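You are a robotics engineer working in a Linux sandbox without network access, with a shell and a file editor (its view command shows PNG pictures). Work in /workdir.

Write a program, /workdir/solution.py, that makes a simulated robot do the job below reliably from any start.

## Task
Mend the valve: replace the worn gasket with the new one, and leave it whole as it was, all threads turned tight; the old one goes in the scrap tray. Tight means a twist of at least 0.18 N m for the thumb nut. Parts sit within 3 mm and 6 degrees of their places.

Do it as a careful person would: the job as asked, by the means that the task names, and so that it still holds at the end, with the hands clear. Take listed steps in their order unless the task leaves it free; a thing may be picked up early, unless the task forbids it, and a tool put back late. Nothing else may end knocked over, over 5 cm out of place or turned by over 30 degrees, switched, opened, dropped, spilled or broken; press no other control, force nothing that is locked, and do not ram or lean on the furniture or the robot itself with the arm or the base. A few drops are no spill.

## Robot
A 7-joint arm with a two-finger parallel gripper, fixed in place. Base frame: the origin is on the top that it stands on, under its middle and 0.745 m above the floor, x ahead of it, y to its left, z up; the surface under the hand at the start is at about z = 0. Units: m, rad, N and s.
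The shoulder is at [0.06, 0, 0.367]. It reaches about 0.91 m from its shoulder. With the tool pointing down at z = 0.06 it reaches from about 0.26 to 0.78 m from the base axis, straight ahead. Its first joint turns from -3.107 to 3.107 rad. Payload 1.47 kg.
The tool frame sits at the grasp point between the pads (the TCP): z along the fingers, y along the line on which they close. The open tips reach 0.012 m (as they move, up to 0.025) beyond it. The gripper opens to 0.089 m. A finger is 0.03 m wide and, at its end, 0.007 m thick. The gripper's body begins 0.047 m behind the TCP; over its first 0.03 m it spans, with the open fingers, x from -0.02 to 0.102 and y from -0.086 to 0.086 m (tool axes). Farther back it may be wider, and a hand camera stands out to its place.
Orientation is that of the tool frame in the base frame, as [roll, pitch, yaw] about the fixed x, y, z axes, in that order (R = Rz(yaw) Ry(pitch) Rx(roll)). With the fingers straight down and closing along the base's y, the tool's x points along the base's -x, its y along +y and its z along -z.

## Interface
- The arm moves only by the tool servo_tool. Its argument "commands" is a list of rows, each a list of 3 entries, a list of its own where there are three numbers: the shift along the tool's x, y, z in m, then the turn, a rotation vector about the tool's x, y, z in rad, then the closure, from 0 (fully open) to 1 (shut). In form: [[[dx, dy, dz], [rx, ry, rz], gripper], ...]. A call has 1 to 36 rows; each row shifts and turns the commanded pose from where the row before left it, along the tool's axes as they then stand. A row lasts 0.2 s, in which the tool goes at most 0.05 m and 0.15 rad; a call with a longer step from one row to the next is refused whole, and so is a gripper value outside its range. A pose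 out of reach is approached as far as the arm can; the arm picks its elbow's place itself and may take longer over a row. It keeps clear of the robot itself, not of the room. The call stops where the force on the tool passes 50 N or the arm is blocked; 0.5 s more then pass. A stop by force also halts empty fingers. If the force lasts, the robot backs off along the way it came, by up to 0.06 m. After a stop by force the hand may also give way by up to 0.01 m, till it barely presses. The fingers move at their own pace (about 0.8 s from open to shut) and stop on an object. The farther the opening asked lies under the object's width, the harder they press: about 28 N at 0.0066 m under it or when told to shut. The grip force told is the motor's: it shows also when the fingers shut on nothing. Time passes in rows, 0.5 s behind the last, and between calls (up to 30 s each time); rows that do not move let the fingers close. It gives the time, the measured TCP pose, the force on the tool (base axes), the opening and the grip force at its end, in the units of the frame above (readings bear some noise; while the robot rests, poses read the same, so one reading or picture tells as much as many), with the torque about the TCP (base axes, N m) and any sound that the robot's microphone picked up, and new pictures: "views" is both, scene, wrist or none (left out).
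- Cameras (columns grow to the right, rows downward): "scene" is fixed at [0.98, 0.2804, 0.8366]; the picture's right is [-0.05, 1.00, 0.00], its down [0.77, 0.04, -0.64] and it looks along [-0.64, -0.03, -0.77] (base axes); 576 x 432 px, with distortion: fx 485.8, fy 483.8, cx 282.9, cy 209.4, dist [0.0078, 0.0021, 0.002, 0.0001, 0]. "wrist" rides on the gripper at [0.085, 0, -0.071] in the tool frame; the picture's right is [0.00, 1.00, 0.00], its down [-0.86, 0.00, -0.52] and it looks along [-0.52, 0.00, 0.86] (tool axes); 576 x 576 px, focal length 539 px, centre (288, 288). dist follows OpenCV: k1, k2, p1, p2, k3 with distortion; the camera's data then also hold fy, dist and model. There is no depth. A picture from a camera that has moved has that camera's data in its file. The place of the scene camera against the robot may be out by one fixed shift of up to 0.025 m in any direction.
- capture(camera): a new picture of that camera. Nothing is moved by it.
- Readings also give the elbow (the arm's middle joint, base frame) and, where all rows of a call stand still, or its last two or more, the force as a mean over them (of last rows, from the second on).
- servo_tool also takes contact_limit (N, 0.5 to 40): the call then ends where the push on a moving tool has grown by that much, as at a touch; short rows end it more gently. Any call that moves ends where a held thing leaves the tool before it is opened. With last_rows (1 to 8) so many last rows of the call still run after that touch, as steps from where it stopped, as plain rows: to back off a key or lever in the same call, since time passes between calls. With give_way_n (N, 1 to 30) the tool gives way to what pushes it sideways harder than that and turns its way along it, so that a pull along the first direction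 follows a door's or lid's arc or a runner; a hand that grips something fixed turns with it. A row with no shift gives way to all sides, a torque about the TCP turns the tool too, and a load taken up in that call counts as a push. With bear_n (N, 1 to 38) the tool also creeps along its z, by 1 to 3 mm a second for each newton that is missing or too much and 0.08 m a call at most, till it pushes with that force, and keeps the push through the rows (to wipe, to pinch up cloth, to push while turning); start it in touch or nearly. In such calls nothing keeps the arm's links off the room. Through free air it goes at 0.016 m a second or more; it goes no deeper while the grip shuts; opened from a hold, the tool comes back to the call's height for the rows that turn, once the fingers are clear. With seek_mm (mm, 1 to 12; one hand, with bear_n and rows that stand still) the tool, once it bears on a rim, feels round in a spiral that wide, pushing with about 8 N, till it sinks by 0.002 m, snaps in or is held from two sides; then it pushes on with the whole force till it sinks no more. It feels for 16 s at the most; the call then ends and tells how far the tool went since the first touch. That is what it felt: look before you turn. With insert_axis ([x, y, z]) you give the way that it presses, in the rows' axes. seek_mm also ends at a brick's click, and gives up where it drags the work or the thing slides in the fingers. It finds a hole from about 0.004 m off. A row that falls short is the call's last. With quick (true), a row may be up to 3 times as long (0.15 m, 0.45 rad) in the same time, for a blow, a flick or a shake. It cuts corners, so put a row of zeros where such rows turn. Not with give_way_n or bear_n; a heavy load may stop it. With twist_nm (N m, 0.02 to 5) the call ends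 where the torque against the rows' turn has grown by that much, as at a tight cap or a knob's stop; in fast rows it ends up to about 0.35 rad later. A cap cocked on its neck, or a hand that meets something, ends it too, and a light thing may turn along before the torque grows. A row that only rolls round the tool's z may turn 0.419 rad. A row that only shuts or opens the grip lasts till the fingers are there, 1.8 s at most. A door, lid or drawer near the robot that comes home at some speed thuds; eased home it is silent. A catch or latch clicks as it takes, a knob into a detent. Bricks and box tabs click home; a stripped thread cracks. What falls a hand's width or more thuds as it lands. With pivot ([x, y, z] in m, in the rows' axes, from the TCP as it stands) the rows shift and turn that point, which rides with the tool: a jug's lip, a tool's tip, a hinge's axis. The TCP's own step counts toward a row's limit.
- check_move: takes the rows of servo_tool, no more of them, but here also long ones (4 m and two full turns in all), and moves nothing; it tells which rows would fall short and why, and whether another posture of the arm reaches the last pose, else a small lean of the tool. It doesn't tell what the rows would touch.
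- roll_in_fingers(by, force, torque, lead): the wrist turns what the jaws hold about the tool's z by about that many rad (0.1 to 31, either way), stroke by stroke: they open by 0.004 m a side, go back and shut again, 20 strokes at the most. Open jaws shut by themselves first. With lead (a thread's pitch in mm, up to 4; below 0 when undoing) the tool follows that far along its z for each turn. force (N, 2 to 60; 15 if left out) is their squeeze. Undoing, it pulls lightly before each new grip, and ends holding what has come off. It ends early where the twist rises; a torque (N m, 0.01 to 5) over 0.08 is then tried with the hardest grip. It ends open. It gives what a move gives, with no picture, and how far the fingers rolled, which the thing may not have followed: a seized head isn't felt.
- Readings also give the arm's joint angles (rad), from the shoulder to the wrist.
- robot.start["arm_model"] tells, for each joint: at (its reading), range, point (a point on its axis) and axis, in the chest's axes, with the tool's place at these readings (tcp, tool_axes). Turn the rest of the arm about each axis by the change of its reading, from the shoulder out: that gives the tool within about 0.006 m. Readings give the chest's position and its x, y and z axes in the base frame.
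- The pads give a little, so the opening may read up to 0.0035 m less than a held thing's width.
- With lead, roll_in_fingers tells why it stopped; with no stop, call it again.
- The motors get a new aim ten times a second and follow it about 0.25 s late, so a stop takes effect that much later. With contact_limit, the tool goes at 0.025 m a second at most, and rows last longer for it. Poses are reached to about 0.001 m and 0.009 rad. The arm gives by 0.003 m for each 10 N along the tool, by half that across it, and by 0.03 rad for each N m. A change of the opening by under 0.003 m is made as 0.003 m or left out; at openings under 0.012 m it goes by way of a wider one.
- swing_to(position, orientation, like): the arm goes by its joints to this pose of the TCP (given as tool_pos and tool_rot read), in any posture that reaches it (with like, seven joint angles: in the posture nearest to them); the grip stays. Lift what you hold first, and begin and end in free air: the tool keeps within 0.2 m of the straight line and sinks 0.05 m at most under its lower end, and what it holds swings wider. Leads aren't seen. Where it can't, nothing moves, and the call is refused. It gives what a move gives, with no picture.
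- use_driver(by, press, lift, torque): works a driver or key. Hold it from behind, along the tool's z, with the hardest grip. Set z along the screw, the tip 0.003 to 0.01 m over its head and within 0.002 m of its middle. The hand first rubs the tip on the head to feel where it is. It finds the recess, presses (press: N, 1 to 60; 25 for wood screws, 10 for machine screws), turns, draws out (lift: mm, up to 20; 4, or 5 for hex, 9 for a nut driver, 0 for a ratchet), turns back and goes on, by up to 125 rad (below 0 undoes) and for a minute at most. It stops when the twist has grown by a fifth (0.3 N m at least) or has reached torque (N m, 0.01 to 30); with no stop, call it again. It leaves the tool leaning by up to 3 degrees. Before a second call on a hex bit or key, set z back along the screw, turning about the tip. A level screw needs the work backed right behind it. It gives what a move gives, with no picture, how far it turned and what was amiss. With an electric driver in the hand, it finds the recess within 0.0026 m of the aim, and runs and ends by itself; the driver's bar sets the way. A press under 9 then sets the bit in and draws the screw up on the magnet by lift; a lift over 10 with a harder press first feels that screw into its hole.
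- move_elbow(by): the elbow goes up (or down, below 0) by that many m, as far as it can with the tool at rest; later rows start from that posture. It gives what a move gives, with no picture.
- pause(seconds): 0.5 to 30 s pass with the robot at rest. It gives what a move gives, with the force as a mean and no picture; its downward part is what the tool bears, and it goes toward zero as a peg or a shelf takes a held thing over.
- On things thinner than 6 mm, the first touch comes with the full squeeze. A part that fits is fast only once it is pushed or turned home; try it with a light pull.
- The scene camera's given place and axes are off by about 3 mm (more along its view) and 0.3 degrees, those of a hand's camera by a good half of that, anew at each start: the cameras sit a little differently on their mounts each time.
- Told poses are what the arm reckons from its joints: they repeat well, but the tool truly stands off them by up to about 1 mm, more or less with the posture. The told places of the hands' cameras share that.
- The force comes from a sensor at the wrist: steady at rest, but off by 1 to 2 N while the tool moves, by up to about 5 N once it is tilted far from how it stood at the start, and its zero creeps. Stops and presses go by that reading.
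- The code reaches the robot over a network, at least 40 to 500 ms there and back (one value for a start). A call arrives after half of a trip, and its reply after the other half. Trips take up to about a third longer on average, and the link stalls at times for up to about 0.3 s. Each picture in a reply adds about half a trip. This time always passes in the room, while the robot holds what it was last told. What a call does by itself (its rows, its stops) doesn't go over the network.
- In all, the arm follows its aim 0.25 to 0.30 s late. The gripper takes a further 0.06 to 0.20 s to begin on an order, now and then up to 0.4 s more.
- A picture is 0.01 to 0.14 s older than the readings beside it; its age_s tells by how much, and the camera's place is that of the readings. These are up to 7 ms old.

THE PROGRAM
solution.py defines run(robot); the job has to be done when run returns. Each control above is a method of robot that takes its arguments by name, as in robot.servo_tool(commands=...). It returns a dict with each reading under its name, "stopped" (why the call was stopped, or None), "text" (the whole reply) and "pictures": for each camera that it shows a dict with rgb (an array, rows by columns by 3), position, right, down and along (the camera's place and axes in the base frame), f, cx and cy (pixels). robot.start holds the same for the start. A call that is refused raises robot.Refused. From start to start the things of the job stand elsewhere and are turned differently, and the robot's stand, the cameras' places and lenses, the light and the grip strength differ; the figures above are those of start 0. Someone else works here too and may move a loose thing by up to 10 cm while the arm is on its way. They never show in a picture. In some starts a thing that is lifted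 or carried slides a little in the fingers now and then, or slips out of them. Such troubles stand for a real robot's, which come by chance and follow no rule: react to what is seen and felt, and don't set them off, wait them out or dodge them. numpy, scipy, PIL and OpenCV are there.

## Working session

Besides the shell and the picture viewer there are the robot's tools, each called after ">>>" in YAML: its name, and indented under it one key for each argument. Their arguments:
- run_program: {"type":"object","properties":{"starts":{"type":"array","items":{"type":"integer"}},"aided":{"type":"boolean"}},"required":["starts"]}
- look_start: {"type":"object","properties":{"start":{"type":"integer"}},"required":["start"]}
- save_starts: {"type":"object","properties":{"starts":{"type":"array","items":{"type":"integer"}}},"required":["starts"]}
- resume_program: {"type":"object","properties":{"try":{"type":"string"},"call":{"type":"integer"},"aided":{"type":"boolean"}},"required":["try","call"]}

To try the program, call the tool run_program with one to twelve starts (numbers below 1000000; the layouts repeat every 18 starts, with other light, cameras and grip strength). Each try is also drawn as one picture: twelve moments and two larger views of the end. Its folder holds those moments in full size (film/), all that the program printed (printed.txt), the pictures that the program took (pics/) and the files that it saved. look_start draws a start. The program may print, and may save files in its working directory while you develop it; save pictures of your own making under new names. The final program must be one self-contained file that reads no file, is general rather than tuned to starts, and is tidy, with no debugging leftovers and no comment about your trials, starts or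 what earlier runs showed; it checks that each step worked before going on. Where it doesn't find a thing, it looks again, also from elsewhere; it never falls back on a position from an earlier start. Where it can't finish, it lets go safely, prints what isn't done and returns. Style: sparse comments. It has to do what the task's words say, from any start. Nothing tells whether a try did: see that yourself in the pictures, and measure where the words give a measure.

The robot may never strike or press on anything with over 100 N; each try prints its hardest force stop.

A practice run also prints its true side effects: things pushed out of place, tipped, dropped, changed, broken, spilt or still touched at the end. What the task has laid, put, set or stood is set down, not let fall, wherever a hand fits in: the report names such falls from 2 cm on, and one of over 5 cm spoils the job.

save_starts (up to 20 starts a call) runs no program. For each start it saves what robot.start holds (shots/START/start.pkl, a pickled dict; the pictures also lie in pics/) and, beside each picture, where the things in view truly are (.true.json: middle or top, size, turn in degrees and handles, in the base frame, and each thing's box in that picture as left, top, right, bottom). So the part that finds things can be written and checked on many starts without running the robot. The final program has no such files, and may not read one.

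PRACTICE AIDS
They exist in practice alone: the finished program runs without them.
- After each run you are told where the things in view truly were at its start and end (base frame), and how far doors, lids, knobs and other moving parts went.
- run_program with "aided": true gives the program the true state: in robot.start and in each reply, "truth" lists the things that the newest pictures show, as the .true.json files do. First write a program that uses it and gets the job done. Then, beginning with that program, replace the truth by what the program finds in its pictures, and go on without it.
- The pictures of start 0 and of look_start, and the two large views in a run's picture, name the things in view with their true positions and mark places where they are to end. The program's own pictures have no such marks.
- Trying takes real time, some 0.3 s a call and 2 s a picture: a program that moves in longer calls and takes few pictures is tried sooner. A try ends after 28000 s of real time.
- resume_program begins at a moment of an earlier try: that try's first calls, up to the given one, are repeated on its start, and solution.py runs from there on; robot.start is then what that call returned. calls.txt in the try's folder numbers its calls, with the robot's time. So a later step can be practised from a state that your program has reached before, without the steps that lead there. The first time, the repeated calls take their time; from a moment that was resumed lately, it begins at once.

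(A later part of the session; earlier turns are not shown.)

```bash
cd /workdir && ls && wc -l src/*.py && cat mk.sh
```

```text
__pycache__
a.txt
all.txt
b.txt
dev.py
drop.py
drops.py
e1.py
e2.py
e3.py
ed.py
ev.py
extra1.py
good1.py
kin.py
lastpics.py
lib.py
log.py
mk.sh
mont.py
park.py
pics
puts.py
runs
shots
slides.py
solution.py
src
src_v1
start0
stress.py
t1.py
t10.py
t11.py
t12.py
t2.py
t3.py
t4.py
t5.py
t6.py
t7.py
t8.py
t9.py
viz.py
x.py
  118 src/a_base.py
   98 src/b_look.py
  219 src/c_fit.py
  246 src/d_parts.py
  161 src/e_arm.py
  119 src/f_bench.py
  542 src/g_job.py
 1503 total
#!/bin/sh
cd /workdir
if [ "$1" = final ]; then cat src/*.py > solution.py; else cat src/*.py log.py $1 > solution.py; fi
python3 -m py_compile solution.py && wc -l solution.py
```

```bash
cd /workdir && cat src/a_base.py src/b_look.py
```

```text
"""Replaces the gasket of a six-way valve."""
from collections import namedtuple
from contextlib import suppress
from dataclasses import dataclass
from functools import cached_property
from itertools import combinations, islice, product

import cv2
import numpy as np
from scipy import ndimage
from scipy.optimize import least_squares
from scipy.spatial.transform import Rotation

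PI = np.pi
UP = np.array([0.0, 0.0, 1.0])
SHOULDER = np.array([0.06, 0.0, 0.0])
FULL_OPEN = 0.0888
LENS = np.array([0.085, 0.0, -0.071])
LENS_AXIS = np.array([-0.517, 0.0, 0.856])
# Low points of the hand in the tool frame: finger roots, body, camera, the box on its back, and wrist.
HAND = np.array([*product((-0.02, 0.02), (-0.05, 0.05), [-0.02]), *product((-0.02, 0.04), (-0.07, 0, 0.07), [-0.047]),
                 *product([0.105], (-0.045, 0, 0.045), [-0.047]), *product([-0.085], (-0.04, 0.04), [-0.08]),
                 *product([-0.05], (-0.04, 0.04), (-0.16, -0.25))])


class Stuck(Exception):
    """A step cannot be finished."""


class Lost(Stuck):
    """A part is not where it was thought to be."""


class Blocked(Stuck):
    """The hand cannot get there this way."""


class Cramped(Blocked):
    """The arm cannot get there in its present posture."""


def wrap(angle, period=2 * PI):
    return (angle + period / 2) % period - period / 2


def polar(radius, angle, z=0.0):
    return np.stack(np.broadcast_arrays(radius * np.cos(angle), radius * np.sin(angle), z), -1)


def frame(pos=(0, 0, 0), turn=(0, 0, 0)):
    T = np.eye(4)
    T[:3, :3] = Rotation.from_rotvec(turn).as_matrix()
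    T[:3, 3] = pos
    return T


def level(pos, yaw=0.0):
    return frame(pos, (0, 0, yaw))


def hand_at(pos, yaw, tilt=0.0):
    """Fingers down, the camera's side towards yaw; tilt swings the tips to that side."""
    return level(pos, yaw) @ frame(turn=(PI, 0, 0)) @ frame(turn=(0, tilt, 0))


def raised(T, dz):
    return frame(dz * UP) @ T


def inv(T):
    return np.linalg.inv(T)


def apply(T, points):
    return points @ T[:3, :3].T + T[:3, 3]


def turn_of(T):
    return Rotation.from_matrix(T[:3, :3]).as_rotvec()


def yaw_of(T):
    return np.arctan2(T[1, 0] - T[0, 1], T[0, 0] + T[1, 1])


def heading_of(T):
    return np.arctan2(T[0, 1], -T[1, 1])


def lean_of(T):
    return np.arccos(np.clip(T[2, 2], -1, 1))


def apart(a, b):
    return np.hypot(a[0] - b[0], a[1] - b[1])


def differ(a, b):
    """How far apart two poses are, and by what angle."""
    return np.linalg.norm(a[:3, 3] - b[:3, 3]), np.linalg.norm(turn_of(inv(a) @ b))


def turns(count):
    return [level((0, 0, 0), 2 * PI * k / count) for k in range(count)]


def tip_reach(opening):
    return np.interp(opening, [0.026, 0.036, 0.045, 0.06, FULL_OPEN], [0.025, 0.0245, 0.0235, 0.021, 0.0125])


def fingertips(opening):
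    return np.array(list(product((-0.015, 0.015), (-opening / 2 - 0.01, opening / 2 + 0.01),
                                 [tip_reach(opening - 0.012)])))


def headroom(hand, opening):
    """How far the hand may sink before it comes too near the bench."""
    return min(apply(hand, fingertips(opening))[:, 2].min() - 0.0015, apply(hand, HAND)[:, 2].min() - 0.008)


# Boxes round a finger: half width, inner and outer face from the pad, end from the tip.
FINGER = [(0.0155, -0.0002, 0.0085, 0.0), (0.011, 0.005, 0.015, -0.017), (0.014, 0.005, 0.032, -0.042)]


def ramp(value, low, high):
    return np.clip((value - low) / (high - low), 0, 1)


def blobs(mask, least):
    count, _, stats, middles = cv2.connectedComponentsWithStats(mask.astype(np.uint8))
    return [middles[k] for k in np.argsort(-stats[:, 4]) if k and stats[k, 4] >= least]


def sample(image, uv):
    uv = uv.astype(np.float32)
    return cv2.remap(image, uv[..., 0], uv[..., 1], cv2.INTER_LINEAR, borderMode=cv2.BORDER_REPLICATE)


class Picture:
    def __init__(self, data, hand=None, opening=None):
        self.rgb = np.asarray(data['rgb'], np.uint8)
        self.eye = np.eye(4)
        self.eye[:3] = np.array([data['right'], data['down'], data['along'], data['position']]).T
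        self.focal = np.array([data['f'], data.get('fy', data['f'])])
        self.centre = np.array([data['cx'], data['cy']])
        self.size = np.array(self.rgb.shape[1::-1])
        self.hand, self.opening = hand, opening
        self.balance = np.ones(3, np.float32)
        self.colours = {}
        if np.any(data.get('dist', 0)):
            K = np.array([[self.focal[0], 0, self.centre[0]], [0, self.focal[1], self.centre[1]], [0, 0, 1]])
            self.rgb = cv2.undistort(self.rgb, K, np.array(data['dist'], float))
        self.smooth = cv2.GaussianBlur(self.rgb.astype(np.float32), (0, 0), 0.8)

    def project(self, points):
        q = (points - self.eye[:3, 3]) @ self.eye[:3, :3]
        return q[..., :2] / np.maximum(q[..., 2:], 1e-3) * self.focal + self.centre - 0.5

    def rays(self, uv):
        flat = (np.asarray(uv) + 0.5 - self.centre) / self.focal
        return flat @ self.eye[:3, :2].T + self.eye[:3, 2]

    def unproject(self, uv, z):
        ray = self.rays(uv)
        return self.eye[:3, 3] + ray * (z - self.eye[2, 3]) / np.minimum(ray[..., 2:], -1e-3)

    def pixel(self, image, uv, default=0):
        ij = np.rint(uv).astype(int)
        inside = np.all((ij >= 0) & (ij < self.size), -1)
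        ij[~inside] = 0
        return np.where(inside, image[ij[..., 1], ij[..., 0]], default)

    def read(self, image, points, default=0):
        return self.pixel(image, self.project(points), default)

    @cached_property
    def clear(self):
        """The pixels that are off the border and not covered by the fingers."""
        mask = np.zeros(self.rgb.shape[:2], np.uint8)
        mask[4:-4, 4:-4] = 1
        if self.hand is not None:
            tip = tip_reach(self.opening)
            for side in (-1, 1):
                for half, near, far, end in FINGER:
                    corners = list(product((-half, half), side * (self.opening / 2 + np.array([near, far])),
                                           (tip + end, tip - 0.065)))
                    uv = self.project(apply(self.hand, np.array(corners)))
                    cv2.fillConvexPoly(mask, cv2.convexHull(np.rint(uv).astype(np.int32)), 0)
        return mask > 0

    def colour(self, name):
        if name not in self.colours:
            self.colours[name] = colour_map(name, cv2.split(self.smooth * self.balance)).astype(np.float32)
        return self.colours[name]


def excess(a, b, rgb):
    return (a - b) / (np.maximum.reduce(rgb) + 12)


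def colour_map(name, rgb):
    """Rises by about 1 from other things to a thing of that colour."""
    r, g, b = rgb
    if name == 'yellow':
        return 2 * ramp(excess(np.minimum(2 * g - r, r), b, rgb), 0.04, 0.38)
    if name == 'blue':
        return 2 * ramp(excess(b, np.maximum(r, g), rgb), 0.03, 0.39)
    if name == 'dark':
        return -np.log(r + g + b + 30) / 0.5
    if name == 'black':  # shadows on the bench keep its warm hue
        dark = colour_map('dark', rgb)
        return (dark - np.median(dark)) * (1 - ramp(excess(r, b, rgb), 0.13, 0.28))
    if name in ('white', 'grey'):
        return np.log(b + 10) / 0.35
    warm, sunny = ramp(excess(r, g, rgb), 0.22, 0.36), ramp(excess(g, b, rgb), 0.11, 0.19)
    return warm * (sunny if name == 'orange' else 1 - sunny)
```

```bash
cd /workdir && cat src/c_fit.py src/d_parts.py
```

```text
PLAN_CELL = 0.003


class Solid:
    """A tube (size: its radius) or a box (size: its half sides), upright in its frame."""

    def __init__(self, colour, low, high, size, hole=0.0, at=np.eye(4)):
        self.colour, self.low, self.high, self.size, self.hole, self.at = colour, low, high, size, hole, at
        self.round = np.isscalar(size)

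    def moved(self, T):
        return Solid(self.colour, self.low, self.high, self.size, self.hole, T @ self.at)

    @cached_property
    def rims(self):
        if self.round:
            return [circle(r, z) for r in (self.size, self.hole) if r for z in (self.low, self.high)]
        x, y = self.size
        corners = np.array(list(product((-x, x), (-y, y), (self.low, self.high))))
        return [segment(a, b) for a, b in combinations(corners, 2) if np.sum(a != b) == 1]

    def edges(self, eye):
        """Points on the lines that may show as edges from there, and the lines' directions."""
        lines = list(self.rims)
        x, y, _ = apply(inv(self.at), eye)
        if self.round and np.hypot(x, y) > self.size:
            for angle in np.arctan2(y, x) + np.array([-1, 1]) * np.arccos(self.size / np.hypot(x, y)):
                lines.append(segment(polar(self.size, angle, self.low), polar(self.size, angle, self.high)))
        points, along = (np.concatenate(a) for a in zip(*lines))
        return apply(self.at, points), along @ self.at[:3, :3].T

    def depth(self, eye, rays):
        start, rays = apply(inv(self.at), eye), rays @ self.at[:3, :3] + 1e-12
        spans = [np.sort((np.array([self.low, self.high]) - start[2]) / rays[:, 2:], 1).T]
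        if self.round:
            spans.append(chord(start, rays, self.size))
        else:
            spans += [np.sort((np.array([-h, h]) - start[k]) / rays[:, k:k + 1], 1).T for k, h in enumerate(self.size)]
        enter, leave = np.max([s[0] for s in spans], 0), np.min([s[1] for s in spans], 0)
        if self.hole:
            a, b = chord(start, rays, self.hole)
            enter = np.where((a < enter) & (enter < b), b, enter)
        return np.where((enter < leave) & (enter > 0), enter, np.inf)


def circle(radius, z):
    angles = np.linspace(0, 2 * PI, int(2 * PI * radius / 0.002), endpoint=False)
    return polar(radius, angles, z), polar(1.0, angles + PI / 2)


def segment(a, b):
    length = np.linalg.norm(b - a)
    share = (np.arange(int(length / 0.002) + 1) + 0.5) / (int(length / 0.002) + 1)
    return a + share[:, None] * (b - a), np.tile((b - a) / length, (len(share), 1))


def chord(start, rays, radius):
    square = np.sum(rays[:, :2] ** 2, 1)
    middle = -rays[:, :2] @ start[:2] / square
    half = np.sqrt(np.maximum(middle ** 2 - (start[:2] @ start[:2] - radius ** 2) / square, 0))
    return middle - half, middle + half


def outline(picture, solids, T):
    """The visible colour borders: points in the model's frame, outward image normals and colours."""
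    eye = apply(inv(T), picture.eye[:3, 3])
    edges = [s.edges(eye) for s in solids if s.colour]
    points, along = (np.concatenate(a) for a in zip(*edges))
    own = np.repeat([s.colour for s in solids if s.colour], [len(e[0]) for e in edges])
    uv = picture.project(apply(T, points))
    normal = (picture.project(apply(T, points + 1e-4 * along)) - uv)[:, ::-1] * [1, -1]
    normal /= np.linalg.norm(normal, axis=1, keepdims=True) + 1e-12
    distance = (apply(T, points) - picture.eye[:3, 3]) @ picture.eye[:3, 2]
    names = np.array([s.colour for s in solids] + [''])
    inside = []
    for side in (-0.3, 0.3):
        rays = picture.rays(uv + side * normal) @ T[:3, :3]
        depths = np.array([s.depth(eye, rays) for s in solids] + [distance + 1])
        inside.append((names[depths.argmin(0)] == own, depths.min(0) - distance))
    (same_a, gap_a), (same_b, gap_b) = inside
    keep = (same_a != same_b) & (np.abs(np.where(same_a, gap_a, gap_b)) < 0.004) & (np.minimum(gap_a, gap_b) > -0.004)
    keep &= picture.pixel(picture.clear, uv, False)
    return points[keep], (normal * np.where(same_a, 1, -1)[:, None])[keep], own[keep]


def colour_along(picture, colours, uv):
    """Each colour's map at that colour's rows of uv."""
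    values = np.zeros(uv.shape[:-1], np.float32)
    for name in set(colours):
        values[colours == name] = sample(picture.colour(name), uv[colours == name])
    return values


def match_edges(picture, solids, T, reach):
    """For each point of the outline, the nearby edge in the picture and how sure it is."""
    points, normal, colours = outline(picture, solids, T)
    if not len(points):
        return points, normal, normal, np.zeros(0)
    steps = np.arange(-reach - 2, reach + 2.1, 0.5)
    uv = picture.project(apply(T, points))
    lines = uv[:, None] + steps[:, None] * normal[:, None]
    shade, rgb = colour_along(picture, colours, lines), sample(picture.smooth, lines)
    sure = np.clip(shade[:, :-8] - shade[:, 8:], 0, 1)
    slope = np.linalg.norm(rgb[:, 2:] - rgb[:, :-2], axis=-1)
    best = np.argmax(np.sqrt(slope[:, 3:-3]) * sure * np.exp(-0.5 * (steps[4:-4] / reach) ** 2), 1)
    rows = np.arange(len(points))
    a, b, c = (slope[rows, best + k] for k in (2, 3, 4))
    offset = steps[best + 4] + np.clip(0.25 * (a - c) / np.minimum(a - 2 * b + c, -1e-3), -0.5, 0.5)
    return points, normal, uv + offset[:, None] * normal, sure[rows, best]


Fit = namedtuple('Fit', 'quality pose')


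def shifted(guess, about, change):
    return about @ frame(change[:3], change[3:]) @ inv(about) @ guess


def fit(pictures, shape, guess, spread, about, x):
    """Draws the outline onto the pictures' edges, from x spreads away from the guess."""
    def misses(x):
        T = shifted(guess, about, x * spread)
        return np.concatenate([np.sum((picture.project(apply(T, points)) - found) * normal, 1)
                               for picture, (points, normal, found, _) in zip(pictures, edges)])

    for reach in (7, 7, 5, 4, 3, 2, 2):
        pose = shifted(guess, about, x * spread)
        edges = [match_edges(picture, shape(pose), pose, reach) for picture in pictures]
        sure = np.concatenate([e[3] for e in edges])
        if sure.sum() < 8:
            return Fit(0.0, guess)
        miss = misses(x)
        J = np.stack([(misses(x + 0.01 * step) - miss) / 0.01 for step in np.eye(6)], 1)
        change = np.zeros(6)
        for tolerance in np.geomspace(reach, max(reach / 4, 0.9), 4):
            weight = sure / (1 + ((miss + J @ change) / tolerance) ** 2) ** 2 * 60 * len(pictures) / len(sure)
            change = -np.linalg.solve(J.T * weight @ J + np.eye(6), J.T * weight @ miss + x)
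        x = x + change
    quality = np.sum(sure * (np.abs(misses(x)) < 1.5)) / max(len(sure), 25 * len(pictures))
    return Fit(quality, shifted(guess, about, x * spread))


def rate(picture, solids, guess, about, changes, blur):
    """How well the colours agree with the outline for each small change of the guess."""
    points, normal, colours = outline(picture, solids, guess)
    if len(points) < 15:
        return np.zeros(len(changes))
    some = np.linspace(0, len(points) - 1, min(len(points), 100)).astype(int)
    turned = Rotation.from_rotvec(changes[:, 3:]).as_matrix()
    moved = np.moveaxis(turned @ apply(inv(about) @ guess, points[some]).T, 2, 0) + changes[:, :3]
    uv = picture.project(apply(about, moved))
    width = max(blur * picture.focal[0] / np.linalg.norm(guess[:3, 3] - picture.eye[:3, 3]), 1.5)
    inner, outer = (colour_along(picture, colours[some], uv + s * normal[some, None]) for s in (-width, width))
    return np.clip(inner - outer, -0.3, 1).mean(0)


def shortlist(pictures, shape, guesses, spread, about, keep, blur=0.0015, tries=500):
    """The guesses that rate best, each with the axes it is moved about and its best move, in spreads."""
    random, rated = np.random.default_rng(0), []
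    for guess in guesses:
        axes, x = about(guess), random.normal(size=(tries, 6)) * (spread > 0)
        x[0] = 0
        score = sum(rate(picture, shape(guess), guess, axes, x * spread, blur) for picture in pictures)
        rated.append((score.max(), guess, axes, x[score.argmax()]))
    return [entry[1:] for entry in sorted(rated, key=lambda entry: -entry[0])[:keep]]


def best_of(fits):
    return max(fits, key=lambda found: found.quality, default=Fit(0.0, None))


def locate(pictures, shape, guesses, spread, about=lambda T: level(T[:3, 3])):
    """The best fit near any of the guesses, which may be off by spread along and round the axes about them."""
    spread = np.array(spread, float)
    starts = shortlist(pictures, shape, guesses * max(4 // len(guesses), 1), spread, about, 4)
    return best_of(fit(pictures, shape, guess, spread, axes, x) for guess, axes, x in starts)


def explore(pictures, shape, guesses, slack, about):
    """Narrows many coarse guesses down to a few fits."""
    first = guesses[0]
    for keep, share, blur in ((40, 1.0, 0.0035), (16, 0.5, 0.0025), (8, 0.3, 0.0015)):
        spread = share * np.repeat([slack, 0.16], 3)
        starts = shortlist(pictures, shape, guesses, spread, about, keep, blur, 250)
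        guesses = [shifted(guess, axes, x * spread) for guess, axes, x in starts]
    spread = np.repeat([slack / 2, 0.15], 3)
    return [fit(pictures, shape, guess, spread, about(guess), np.zeros(6)) for guess in [first, *guesses]]


def plan_view(picture, z):
    """A grid on the plane at z, its pixels in the picture, and which of them show."""
    steps = np.arange(-0.5, 0.5, PLAN_CELL)
    x, y = np.meshgrid(steps, steps, indexing='ij')
    grid = picture.unproject(picture.centre, z) + np.stack([x, y, 0 * x], -1)
    uv = picture.project(grid)
    return grid, uv, picture.pixel(picture.clear, uv, False).astype(np.float32)


def stencil(radius):
    half = int(radius / PLAN_CELL) + 4
    return PLAN_CELL * np.mgrid[-half:half + 1, -half:half + 1]


def likely_places(picture, colour, z, inner, outer):
    """Where on the plane at z the picture shows a ring or disc of that colour, the plainest first."""
    grid, uv, seen = plan_view(picture, z)
    shade = sample(picture.colour(colour), uv) * seen
    r = np.hypot(*stencil(outer))
    ring = (inner <= r) & (r <= outer)
    means = []
    for kernel in (ring, ~ring & (inner - 0.009 < r) & (r < outer + 0.009)):
        kernel = (kernel / kernel.sum()).astype(np.float32)
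        share = cv2.filter2D(seen, -1, kernel)
        means.append(np.where(share > 0.55, cv2.filter2D(shade, -1, kernel) / np.maximum(share, 0.1), np.nan))
    response = np.nan_to_num(means[0] - means[1])
    peaks = (response > 0.15) & (response == ndimage.maximum_filter(response, 9))
    return grid[peaks][np.argsort(-response[peaks])[:30]]


STUD_ANGLES = np.radians([90, 210, 330])
STUD_CIRCLE = 0.076
SPOKE_ANGLES = np.radians(90 + 72 * np.arange(5))


def placed(solids, T):
    return [s.moved(T) for s in solids]


def spread_round(angles, solids):
    return [s for a in angles for s in placed(solids, level((0, 0, 0), a))]


def gasket_shape(colour):
    spoke = Solid(colour, 0, 0.009, (0.017, 0.0035), at=frame((0.028, 0, 0)))
    return [Solid(colour, 0, 0.009, 0.05, 0.043), Solid(colour, 0, 0.009, 0.013, 0.0048),
            *spread_round(SPOKE_ANGLES, [spoke])]


NUT = [Solid('yellow', 0, 0.007, 0.008), Solid('yellow', 0.007, 0.019, 0.013)]
HANDLE = [Solid('blue', 0.0005, 0.035, 0.015), Solid('blue', 0.0206, 0.0345, (0.0398, 0.0091)),
          Solid('blue', 0.0236, 0.033, (0.0415, 0.0091)), Solid('blue', 0.0236, 0.033, (0.0398, 0.0105))]
LID = [Solid('dark', 0, 0.0078, 0.0602), Solid('dark', 0.0078, 0.04, 0.023),
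       *spread_round(STUD_ANGLES, [Solid('dark', 0, 0.0065, 0.012, at=frame((STUD_CIRCLE, 0, 0))),
                                   Solid('dark', 0, 0.0065, (0.006, 0.0103), at=frame((0.064, 0, 0)))]),
       *spread_round(np.radians(range(30, 360, 60)),
                     [Solid('white', 0, 0.0002, (0.0092, 0.0016), at=frame((0.044, 0, 0.014), (0, 0.375, 0)))])]
ROTOR = [Solid('grey', 0.0005, 0.0085, 0.05), Solid('white', 0.0115, 0.0117, 0.0477),
         Solid('', 0.012, 0.039, 0.0185), Solid('', 0.039, 0.085, 0.0095)]
BORE = [Solid('dark', z, z + 0.0001, 0.0033) for z in (-0.0001, 0.019)]
SPINDLE = [Solid('grey', 0.0005, 0.0115, 0.05), Solid('grey', 0.0115, 0.085, 0.009)]
BODY = [Solid('', 0, 0.08, 0.06, 0.0525)]
GASKET_Z, ROTOR_Z, LID_Z, NUT_Z, HANDLE_Z = 0.054, 0.063, 0.08, 0.086, 0.128
VALVE = [*placed(LID, frame(LID_Z * UP)), *placed(HANDLE, frame(HANDLE_Z * UP)),
         *spread_round(STUD_ANGLES, placed(NUT, frame((STUD_CIRCLE, 0, NUT_Z))))]


def spot_valve(picture):
    """A rough pose of the whole valve from its handle and nuts."""
    blue = ramp(picture.colour('blue'), 1.1, 1.7)
    yellow = cv2.GaussianBlur(ramp(picture.colour('yellow'), 0.45, 1.15), (0, 0), 2)
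    steps = np.arange(-0.018, 0.0181, 0.003)
    dx, dy, yaw = (a.ravel() for a in np.meshgrid(steps, steps, np.radians(np.arange(0, 360, 4))))
    best = Fit(0.0, None)
    for uv in blobs(blue > 0.5, 60)[:8]:
        middle = picture.unproject(uv, 0.154) * [1, 1, 0] + np.stack([dx, dy, 0 * dx], -1)
        nuts = picture.read(yellow, middle[:, None] + polar(STUD_CIRCLE, yaw[:, None] + STUD_ANGLES, 0.1))
        bar = picture.read(blue, middle[:, None] + polar(np.linspace(-0.036, 0.036, 7), yaw[:, None], 0.158))
        lid = picture.read(np.maximum(yellow, blue), middle[:, None] + polar(0.05, yaw[:, None] + STUD_ANGLES, 0.09))
        score = nuts.mean(1) * bar.mean(1) * (1 - 0.3 * lid.mean(1))
        if score.max() > best.quality:
            turn = wrap(yaw - yaw[score.argmax()])
            near = (score > 0.9 * score.max()) & (abs(turn) < 0.3)
            best = Fit(score.max(), level(middle[near].mean(0), yaw[score.argmax()] + turn[near].mean()))
    return best


def spot_tray(picture):
    """The orange tray; the quality is the share of it that shows."""
    grid, uv, seen = plan_view(picture, 0.018)
    orange, red = (sample(picture.colour(name), uv) for name in ('orange', 'red'))
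    votes = seen * (2 * orange + red - 1)
    x, y = stencil(0.1)
    best = Fit(0.0, None)
    for yaw in np.radians(np.arange(0, 90, 6)):
        along, across = x * np.cos(yaw) + y * np.sin(yaw), y * np.cos(yaw) - x * np.sin(yaw)
        square = (np.maximum(abs(along), abs(across)) < 0.073).astype(np.float32)
        score = cv2.filter2D(votes, -1, square / square.sum(), borderType=cv2.BORDER_CONSTANT)
        if score.max() > best.quality:
            best = Fit(score.max(), level(grid.reshape(-1, 3)[score.argmax()] * [1, 1, 0], yaw))
    return best


def calibrate(sightings, mount):
    """The valve's pose and the camera's on the hand, from (picture, pose seen, its accuracy) at several headings."""
    marks = np.vstack([polar(0.06, STUD_ANGLES, 0.095), [(0, 0, 0.16)]])
    first = sightings[-1][1] * 1
    first[2, 3] = 0

    def unknowns(x):
        return first @ level(x[:3], x[3]), mount @ frame(x[4:7], x[7:])

    def misses(x):
        valve, lens = unknowns(x)
        seen = [(apply(p.hand @ lens @ inv(p.eye) @ T, marks) - apply(valve, marks)).ravel() / (2 * accuracy)
                for p, T, accuracy in sightings]
        return np.concatenate([*seen, x[2:3] / 0.0003, x[4:7] / 0.002, x[7:] / 0.003])

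    return unknowns(least_squares(misses, np.zeros(10), x_scale=0.001).x)


def rib_turn(picture, T):
    """By how much the rotor's six ribs stand turned from where T has them."""
    angles = np.radians(np.arange(0, 360, 0.5))
    points = apply(T, polar(np.linspace(0.026, 0.044, 12)[:, None], angles, 0.013))
    uv = picture.project(points)
    grey = sample(picture.smooth, uv).sum(-1)
    busy = np.abs(np.roll(grey, 1, 1) - np.roll(grey, -1, 1))
    hidden = np.min([s.moved(T).depth(picture.eye[:3, 3], picture.rays(uv).reshape(-1, 3)) for s in ROTOR[2:]], 0)
    seen = picture.pixel(picture.clear, uv, False) & np.isinf(hidden).reshape(grey.shape)
    seen = ndimage.minimum_filter1d(seen, 9, mode='wrap')
    folded = [a.reshape(-1, 120).sum(0) for a in (np.sqrt(busy) * seen, seen)]
    profile = ndimage.gaussian_filter1d(folded[0] / np.maximum(folded[1], 1), 6, mode='wrap')
    return wrap(angles[profile.argmax()], PI / 3)


# Poses of the hand or of the pads on a part; slide is how far the fingers come in from beyond its top.
Hold = namedtuple('Hold', 'frames width opening slide', defaults=[0.0])
TIPPED = 0.72


@dataclass(eq=False)
class Part:
    """A loose thing: its shape, how it is gripped, and where it is believed to be."""
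    name: str
    solids: list
    ring: tuple  # height, inner and outer radius of what shows from above
    fold: int  # how many turns of its outline look alike, 0 if all do
    lead: float  # how far above its seat it first meets the valve
    hold: Hold
    pinch: Hold = None  # for turning it over; a gasket has no upside
    tipped: list = None  # its shape once it has fallen over
    marks: tuple = ()  # details that help to tell its sides apart
    pose: np.ndarray = None
    home: np.ndarray = None
    held: np.ndarray = None  # its pose in the hand
    habit: np.ndarray = None  # the grip by which it was taken off

    def __post_init__(self):
        self.hull = np.vstack([apply(s.at, points[::3]) for s in self.solids for points, _ in s.rims])
        self.radius, self.height = apart(self.hull.T, (0, 0)).max(), self.hull[:, 2].max()
        self.heart = self.ring[0] * UP

    @property
    def middle(self):
        return apply(self.pose, self.heart)

    @property
    def upright(self):
        return self.pinch is None or lean_of(self.pose) < TIPPED

    def shape(self, T):
        return self.tipped if self.tipped and lean_of(T) > TIPPED else self.solids

    def bottom(self, T):
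        return apply(T, self.hull)[:, 2].min()

    def bulk(self):
        """(middle, radius, top) of its upper and its lower half."""
        points = apply(self.pose, self.hull).astype(np.float32)
        upper = points[:, 2] > (points[:, 2].min() + points[:, 2].max()) / 2
        return [(*cv2.minEnclosingCircle(half[:, :2].copy()), half[:, 2].max())
                for half in (points[upper], points[~upper])]

    def turned_like(self, T, other):
        """Of the poses that look the same as T, the one turned most like the other."""
        turn = yaw_of(inv(T) @ other)
        return T @ level((0, 0, 0), turn - wrap(turn, 2 * PI / self.fold) if self.fold else turn)

    def yaws(self, step):
        return np.arange(0, 2 * PI / self.fold, step) if self.fold else [0.0]

    @cached_property
    def attitudes(self):
        """Ways of lying, spread evenly, with the heart at the origin."""
        tilts = np.arccos(np.linspace(1, -1, 160)[:160 if self.pinch else 40])
        return [frame(turn=polar(tilt, 2.4 * k)) @ level(-self.heart, yaw + k)
                for k, tilt in enumerate(tilts) for yaw in self.yaws(0.45)]

    def make_out(self, pictures, guesses, valve):
        """The best fit in any attitude; the valve may hide some of it."""
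        def possible(T):
            points = apply(T, self.hull)
            return np.all(points[:, 2] > GASKET_Z * (apart(points.T, valve[:3, 3]) < 0.05) - 0.009)

        fits = explore(pictures, lambda T: [*self.shape(T), *self.marks, *placed(BODY, inv(T) @ valve)], guesses,
                       0.004 + 0.1 * min(self.radius, 0.05), lambda T: level(apply(T, self.heart)))
        return best_of(found for found in fits if len(pictures) == 1 or possible(found.pose))

    def standing(self, picture, choose):
        """Fits where the picture may show it standing on the bench."""
        slack = max(0.004, self.height / 6)
        for x, y, _ in choose(likely_places(picture, self.solids[0].colour, *self.ring)):
            guesses = [level((x, y, 0), yaw) for yaw in self.yaws(0.2)]
            yield locate([picture], lambda T: self.solids, guesses, (slack, slack, 0.001, 0, 0, 0.1))

    def lying(self, picture, choose, valve):
        """Fits where the picture may show it lying anyhow, on the bench or on the valve."""
        for place in choose(likely_places(picture, self.solids[0].colour, 0.02, 0, self.radius)):
            uv = picture.project(place)
            floors = [0] + [z for z in (0.055, 0.095) if apart(picture.unproject(uv, z), valve[:3, 3]) < 0.1]
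            guesses = [frame(picture.unproject(uv, z - self.bottom(T))) @ T for z in floors for T in self.attitudes]
            yield self.make_out([picture], guesses, valve)

    def settled(self, T):
        """The pose without the small errors of lean and height that a fit leaves."""
        if lean_of(T) > max(0.003 / self.radius, 0.05):
            return T
        x, y, z = apply(T, self.heart) - self.heart
        return level((x, y, z * (z > 0.003)), yaw_of(T))

    def pinches(self):
        """The grips by which it may be turned over as it lies, each with how slight a hold it gives."""
        spin = 0.0 if self.fold else np.arctan2(self.pose[2, 1], self.pose[2, 0])
        for pads, angle, flip in product(self.pinch.frames, np.arange(36) * PI / 18, turns(2)):
            between = level((0, 0, 0), spin) @ pads @ frame(turn=(0, angle, 0)) @ flip
            _, roll, down = (self.pose @ between)[2, :3]
            for x, depth in product((-0.009, 0, 0.009), (0, 0.004, 0.008)) if down < -0.6 and abs(roll) < 0.4 else ():
                grip = between @ frame((x, 0, depth - tip_reach(self.pinch.width)))
                across, _, along = apply(inv(grip), self.hull).T
                if np.all((along > -0.042) | (across < -0.026) & (along > -0.074)):
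                    yield grip, 30 * abs(x) + 60 * (0.008 - depth) + 2 * abs(roll)

    def layings(self, held):
        """Poses of the hand that set it down at the origin, each with how far it is then from standing."""
        topples = np.arctan2(self.solids[0].size, self.heart[2])
        for tilt in np.arange(-0.6, 1.5, 0.06):
            hand = hand_at((0, 0, 0), 0.0, tilt)
            bottom, lean = self.bottom(hand @ held), lean_of(hand @ held)
            low = min(bottom, headroom(hand, self.pinch.opening))
            x, y, _ = apply(hand @ held, self.heart)
            yield frame((-x, -y, -low)) @ hand, 2 * lean + 2 * ramp(lean / topples, 0.7, 1.1) + 100 * (bottom - low)


def from_above(z, count=24):
    return [T @ hand_at(z * UP, 0.0) for T in turns(count)]


def make_parts():
    """The handle, the nuts, the lid, the rotor, the worn gasket and the new one."""
    corner = hand_at(polar(0.032, SPOKE_ANGLES[0], 0.0022), SPOKE_ANGLES[0] + PI, 0.44)
    by_a_spoke = Hold([T @ corner @ frame((0.015, 0, -0.025)) for T in turns(5)], 0.007, 0.016)
    by_the_bar = Hold([level(0.028 * UP, PI / 2)], 0.083, FULL_OPEN)
    by_the_head = Hold([frame(0.013 * UP) @ T for T in turns(24)[:12]], 0.025, 0.038)
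    by_a_lug = Hold([T @ level((0, STUD_CIRCLE, 0.003), PI / 2) for T in turns(3)], 0.024, 0.04)
    by_the_stem = Hold([frame(0.077 * UP)], 0.018, 0.025, 0.032)
    return (Part('handle', HANDLE, (0.028, 0, 0.014), 2, 0.021, Hold(from_above(0.033, 2), 0.03, 0.048), by_the_bar),
            [Part('thumb nut', NUT, (0.013, 0, 0.013), 0, 0.006, Hold(from_above(0.034), 0.025, 0.038), by_the_head,
                  marks=BORE) for _ in STUD_ANGLES],
            Part('lid', LID, (0.01, 0, 0.06), 3, 0.05, Hold(from_above(0.05), 0.046, 0.062), by_a_lug),
            Part('rotor', ROTOR, (0.01, 0.02, 0.05), 0, 0.018, Hold(from_above(0.087), 0.018, 0.036), by_the_stem,
                 SPINDLE),
            *(Part(name, gasket_shape(colour), (0.006, 0.043, 0.05), 5, 0.027, by_a_spoke)
              for name, colour in (('worn gasket', 'red'), ('new gasket', 'black'))))
```

```bash
cd /workdir && cat src/e_arm.py src/f_bench.py
```

```text
def azimuth(T):
    return np.arctan2(T[1, 3], T[0, 3] - SHOULDER[0])


def coordinates(T):
    """Bearing, distance, height, heading off the bearing, and lean."""
    lean = turn_of(inv(hand_at(T[:3, 3], heading_of(T))) @ T)
    return np.array([azimuth(T), apart(T[:3, 3], SHOULDER), T[2, 3], wrap(heading_of(T) - azimuth(T)), *lean])


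def from_coordinates(c):
    return hand_at(SHOULDER + polar(c[1], c[0], c[2]), c[0] + c[3]) @ frame(turn=c[4:])


def way(start, goal, step):
    """Poses that ease from start to goal, round the robot and never through the wrist's end stop."""
    a, b = coordinates(start), coordinates(goal)
    b[0] = a[0] + wrap(b[0] - a[0])
    d = b - a
    length = np.linalg.norm([d[0] * max(a[1], b[1]), d[1], d[2]])
    count = int(1.35 * max(length / step, (abs(d[0] + d[3]) + np.linalg.norm(d[4:])) / 0.14)) + 1
    t = np.linspace(0, 1, count + 1)[1:]
    return [from_coordinates(a + d * share) for share in 0.4 * t + 0.3 * (1 - np.cos(PI * t))]


def line(start, goal, step):
    distance, angle = differ(start, goal)
    shares = np.linspace(0, 1, int(max(distance / step, angle / 0.1)) + 2)[1:]
    return [frame(s * (goal - start)[:3, 3]) @ start @ frame(turn=s * turn_of(inv(start) @ goal)) for s in shares]


def row(start, goal, opening):
    step = inv(start) @ goal
    return [step[:3, 3].tolist(), turn_of(step).tolist(), float(np.clip(1 - opening / FULL_OPEN, 0, 1))]


class Arm:
    """Moves the hand and keeps track of the commanded pose, from which all rows count."""

    def __init__(self, robot):
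        self.robot = robot
        self.now = robot.start
        self.aim, self.readings = self.pose, 1
        self.opening = self.width
        self.holding = False
        self.replies = ''
        self.mount = inv(self.pose) @ Picture(robot.start['pictures']['wrist']).eye
        self.balance = np.ones(3, np.float32)

    @property
    def pose(self):
        T = frame(self.now['tool_pos'])
        T[:3, :3] = Rotation.from_euler('xyz', self.now['tool_rot']).as_matrix()
        return T

    @property
    def width(self):
        return self.now['gripper_width']

    @property
    def push(self):
        return self.now['force'][2]

    @property
    def twist(self):
        return self.now['wrist_torque'][2]

    @property
    def twisted(self):
        joints = self.now['joint angles']
        return abs(wrap(joints[2])) > 1.2 or abs(wrap(joints[4])) > 2.0

    def follow(self, poses, **guards):
        """Passes through the poses; tells whether nothing stopped it."""
        for first in range(0, len(poses), 36):
            some = [self.aim, *poses[first:first + 36]]
            rows = [row(a, b, self.opening) for a, b in zip(some, some[1:])]
            try:
                self.now = self.robot.servo_tool(commands=rows, **guards)
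            except self.robot.Refused as reason:
                raise Blocked('a move was refused') from reason
            self.replies += self.now['text']
            self.aim, short = some[-1], 'out of reach' in self.now['text']
            if short or self.now['stopped'] or 'bear_n' in guards:
                self.aim, self.readings = self.pose, 0
            if self.holding and (self.width < 0.003 or 'left the tool' in self.now['text']):
                self.holding = False
                raise Lost('a part slipped out of the fingers')
            if short:
                raise Cramped('a pose is out of reach')
            if self.now['stopped']:
                return False
        return True

    def trim(self):
        """In free air the readings scatter round the commanded pose."""
        self.readings = min(self.readings + 1, 4)
        error = inv(self.aim) @ self.pose
        self.aim = self.aim @ frame(error[:3, 3] / self.readings, turn_of(error) / self.readings)

    def move(self, goal, step=0.03, **guards):
        if not self.follow(way(self.aim, goal, step) + [goal], **guards):
            raise Blocked('the arm was stopped on its way')
        self.trim()

    def approach(self, goal):
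        self.move(goal, 0.01, contact_limit=15)

    def glide(self, goal, limit, step=0.0015, axis=UP):
        """Goes to the goal along the axis, but ends at a touch; tells whether it got there."""
        def abreast(T):
            return frame(axis * (axis @ (T - goal)[:3, 3])) @ goal

        start = abreast(self.aim)
        if max(differ(self.aim, start) / np.array([0.003, 0.03])) > 1:
            self.approach(start)
        readings = self.readings
        if self.follow([start, *line(start, goal, step)], contact_limit=limit):
            return True
        self.aim, self.readings = abreast(self.pose), min(readings, 2)
        return False

    def roll(self, angle, pitch=0.0, step=0.41, start=None, **guards):
        """Opens or shuts as set, then turns clockwise about the fingers' axis, sinking as on a thread."""
        start = self.aim if start is None else start
        angles = np.linspace(0, angle, int(abs(angle) / step) + 2)[1:]
        turning = [start @ level(pitch * a / (2 * PI) * UP, a) for a in angles]
        return self.follow([self.aim, *line(self.aim, start, 0.01), *turning], **guards)

    def roll_room(self):
        """How far the hand can roll anticlockwise and clockwise."""
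        off, joint = coordinates(self.aim)[3], self.now['joint angles'][6]
        return min(2.3 - off, 2.6 + joint), min(2.3 + off, 2.6 - joint)

    def set_fingers(self, opening):
        self.opening, self.holding = opening, False
        self.follow([self.aim])

    def untwist(self, bearing):
        """Takes up the plain elbow-up posture, high in free air at that bearing."""
        lean = coordinates(self.aim)[4:]
        station = from_coordinates([bearing, 0.45 + 0.2 * lean[1], 0.37, 0, *lean])
        with suppress(Cramped):
            self.move(raised(self.aim, max(station[2, 3] - self.aim[2, 3], 0)))
        with suppress(Cramped):
            self.move(station)
        like = [float(bearing), 0, 0, 1.9, 0, 1.2, 0]
        angles = Rotation.from_matrix(station[:3, :3]).as_euler('xyz')
        with suppress(self.robot.Refused):
            self.now = self.robot.swing_to(position=station[:3, 3].tolist(), orientation=angles.tolist(), like=like)
        self.aim, self.readings = self.pose, 1

    def picture(self, camera='wrist'):
        data = self.robot.capture(camera=camera)['pictures'][camera]
        if camera != 'wrist':
            return Picture(data)
        picture = Picture(data, self.pose, self.width)
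        picture.eye, picture.balance = picture.hand @ self.mount, self.balance
        return picture


WOOD = np.array([1.0, 0.8, 0.57])
CELL = 0.005
STAND = [(np.array([0.1, y, 0.0]), 0.072, 0.105) for y in (-0.075, 0.005, 0.085, 0.165)]


def wood_colour(pictures, valve):
    """The colour of the bench round the valve, with green at 1."""
    ring = apply(valve, polar(np.array([[0.11], [0.125], [0.14]]), np.linspace(0, 2 * PI, 90)).reshape(-1, 3))
    rgb = np.vstack([sample(p.smooth, p.project(ring)[None])[0][p.read(p.clear, ring, False)] for p in pictures]) + 1
    rgb = rgb[(rgb[:, 0] > 1.2 * rgb[:, 2]) & (rgb[:, 0] < 250)]
    return np.median(rgb / rgb[:, 1:2], 0)


def wooden(picture):
    r, g, b = cv2.split(cv2.GaussianBlur(picture.smooth, (0, 0), 1.5) * picture.balance / WOOD.astype(np.float32) + 1)
    glare = ramp(picture.smooth[..., 0], 235, 255)
    return (np.abs(np.log(r / g) + 0.02 * glare) < 0.085) & (np.abs(np.log(b / g) - 0.02) < 0.13) & (g > 45)


def past_edge(pictures, grid):
    """The cells that lie, seen from the grid's middle, behind the longest straight edge."""
    slope, count = np.zeros(grid.shape[:2], complex), np.zeros(grid.shape[:2])
    for picture in pictures:
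        seen = ndimage.binary_erosion(picture.read(picture.clear, grid, False), iterations=3)
        shade = np.log(sample(picture.smooth, picture.project(grid))[..., 2] + 10)
        rise = ndimage.gaussian_filter(shade, 1, (1, 0)) + 1j * ndimage.gaussian_filter(shade, 1, (0, 1))
        slope += seen * ramp(abs(rise), 0.02, 0.05) * np.exp(2j * np.angle(rise))
        count += seen
    offsets, longest, past = (grid - grid.mean((0, 1))) / CELL, 0, count < 0
    for angle in np.radians(np.arange(0, 360, 0.75)):
        steps = np.maximum(offsets @ polar(1, angle), 0).astype(int)
        votes = abs(slope) / np.maximum(count, 1) * (abs(wrap(np.angle(slope) - 2 * angle)) < 0.4) * (steps > 20)
        lengths = ndimage.uniform_filter1d(np.bincount(steps.ravel(), votes.ravel()), 3)
        if lengths.max() > longest:
            longest, past = lengths.max(), steps >= lengths.argmax()
    return past


def depth_inside(mask):
    return CELL * (ndimage.distance_transform_edt(mask) - ndimage.distance_transform_edt(~mask))


def beside(points, middle):
    return np.hypot(points[..., 0] - middle[0], points[..., 1] - middle[1])


def within_reach(points):
    return (points[..., 0] > -0.1) & (abs(beside(points, SHOULDER) - 0.53) < 0.38)


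def strain(hand):
    """A measure of how awkward a pose of the hand is for the arm; above 1 it is hardly in reach."""
    wrist = apply(hand, np.array([0, 0, -0.247]))
    reach = np.hypot(apart(wrist, SHOULDER), wrist[2] - 0.367)
    off = abs(wrap(heading_of(hand) - azimuth(hand)))
    return ramp(0.34 - reach, 0, 0.2) * 2 + ramp(reach, 0.6, 0.8) * 2 + 0.1 * off + ramp(off, 2.0, 3.0) * 2


class Bench:
    """Where the bench top is bare, and what stands on it."""

    def __init__(self, valve, pictures, known):
        self.origin = valve[:3, 3] * [1, 1, 0] - [0.6, 0.6, 0]
        steps = np.arange(0, 1.2, CELL)
        x, y = np.meshgrid(steps, steps, indexing='ij')
        self.grid = self.origin + np.stack([x, y, 0 * x], -1)
        votes = np.zeros(x.shape)
        for picture in pictures:
            eye = picture.eye[:3, 3]
            behind = Solid('', 0, 0.125, 0.1, at=valve).depth(eye, (self.grid - eye).reshape(-1, 3)).reshape(x.shape) < 1
            seen = picture.read(picture.clear, self.grid, False)
            votes += np.where(picture.read(wooden(picture), self.grid, False), 1.0, -0.9 * ~behind) * seen
        top, past = votes > 0, past_edge(pictures, self.grid)
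        for middle, radius, _ in known:
            top |= beside(self.grid, middle) < radius + 0.012
        top = ndimage.binary_opening(ndimage.binary_closing(top) & ~past, iterations=2)
        labels, _ = ndimage.label(top)
        top = labels == labels[len(steps) // 2, len(steps) // 2]
        self.margin, self.space = depth_inside(top), depth_inside(ndimage.binary_closing(top | past, iterations=4))

    def cells(self, points):
        ij = np.clip(np.rint((points - self.origin)[..., :2] / CELL), 0, len(self.grid) - 1).astype(int)
        return ij[..., 0], ij[..., 1]

    def inland(self, points):
        """How far the points lie from the bench's edge and from things unknown."""
        return self.margin[self.cells(points)]

    def gap(self, points, things=()):
        """The room round the points, of which a little is left past the edge; things are (middle, radius, top)."""
        cells, rise = self.cells(points), points[..., 2] / 4
        room = np.maximum(self.margin[cells] + rise, np.minimum(self.space[cells] + rise, 0.008))
        for middle, radius, top in things:
            room = np.minimum(room, np.maximum(beside(points, middle) - radius, points[..., 2] - top))
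        return room

    def parking(self, part, things, shunned):
        """A bare place for the part, with room for the hand there and on the way, and off the shunned points."""
        start, places = part.middle, self.grid[::2, ::2].reshape(-1, 3)
        places = places[(self.inland(places) > part.radius) & (abs(apart(places.T, SHOULDER) - 0.48) < 0.2)]
        if not len(places):
            raise Stuck(f'there is no room to set the {part.name} down')
        bearing = np.arctan2(places[:, 1], places[:, 0] - SHOULDER[0])
        radius = max(part.radius, part.hold.opening / 2 + 0.012)
        room = self.gap(places, things) - radius
        lane = self.inland(places[:, None] + np.linspace(0, 0.8, 9)[:, None] * (start - places)[:, None]).min(1)
        low = apply(part.hold.frames[0], HAND)
        headings = bearing[:, None, None] + np.linspace(-1.8, 1.8, 9)[:, None] + np.arctan2(low[:, 1], low[:, 0])
        hand = self.gap(places[:, None, None] + polar(np.hypot(low[:, 0], low[:, 1]), headings, low[:, 2]), things)
        worth = (np.minimum(room, 0.025) + 3 * np.minimum(room - 0.012, 0) + 0.5 * np.minimum(lane - radius, 0.06)
                 + 3 * np.minimum(hand.min(2).max(1) - 0.015, 0) - 0.05 * apart(places.T, start)
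                 - 0.1 * np.maximum(0.38 - apart(places.T, SHOULDER), 0) - 0.3 * np.maximum(abs(bearing) - 1.3, 0))
        if not part.upright:
            worth -= 0.3 * abs(apart(places.T, SHOULDER) - 0.5)
        for point in shunned:
            worth -= 0.015 * (beside(places, point) < 0.04)
        return places[worth.argmax()]
```

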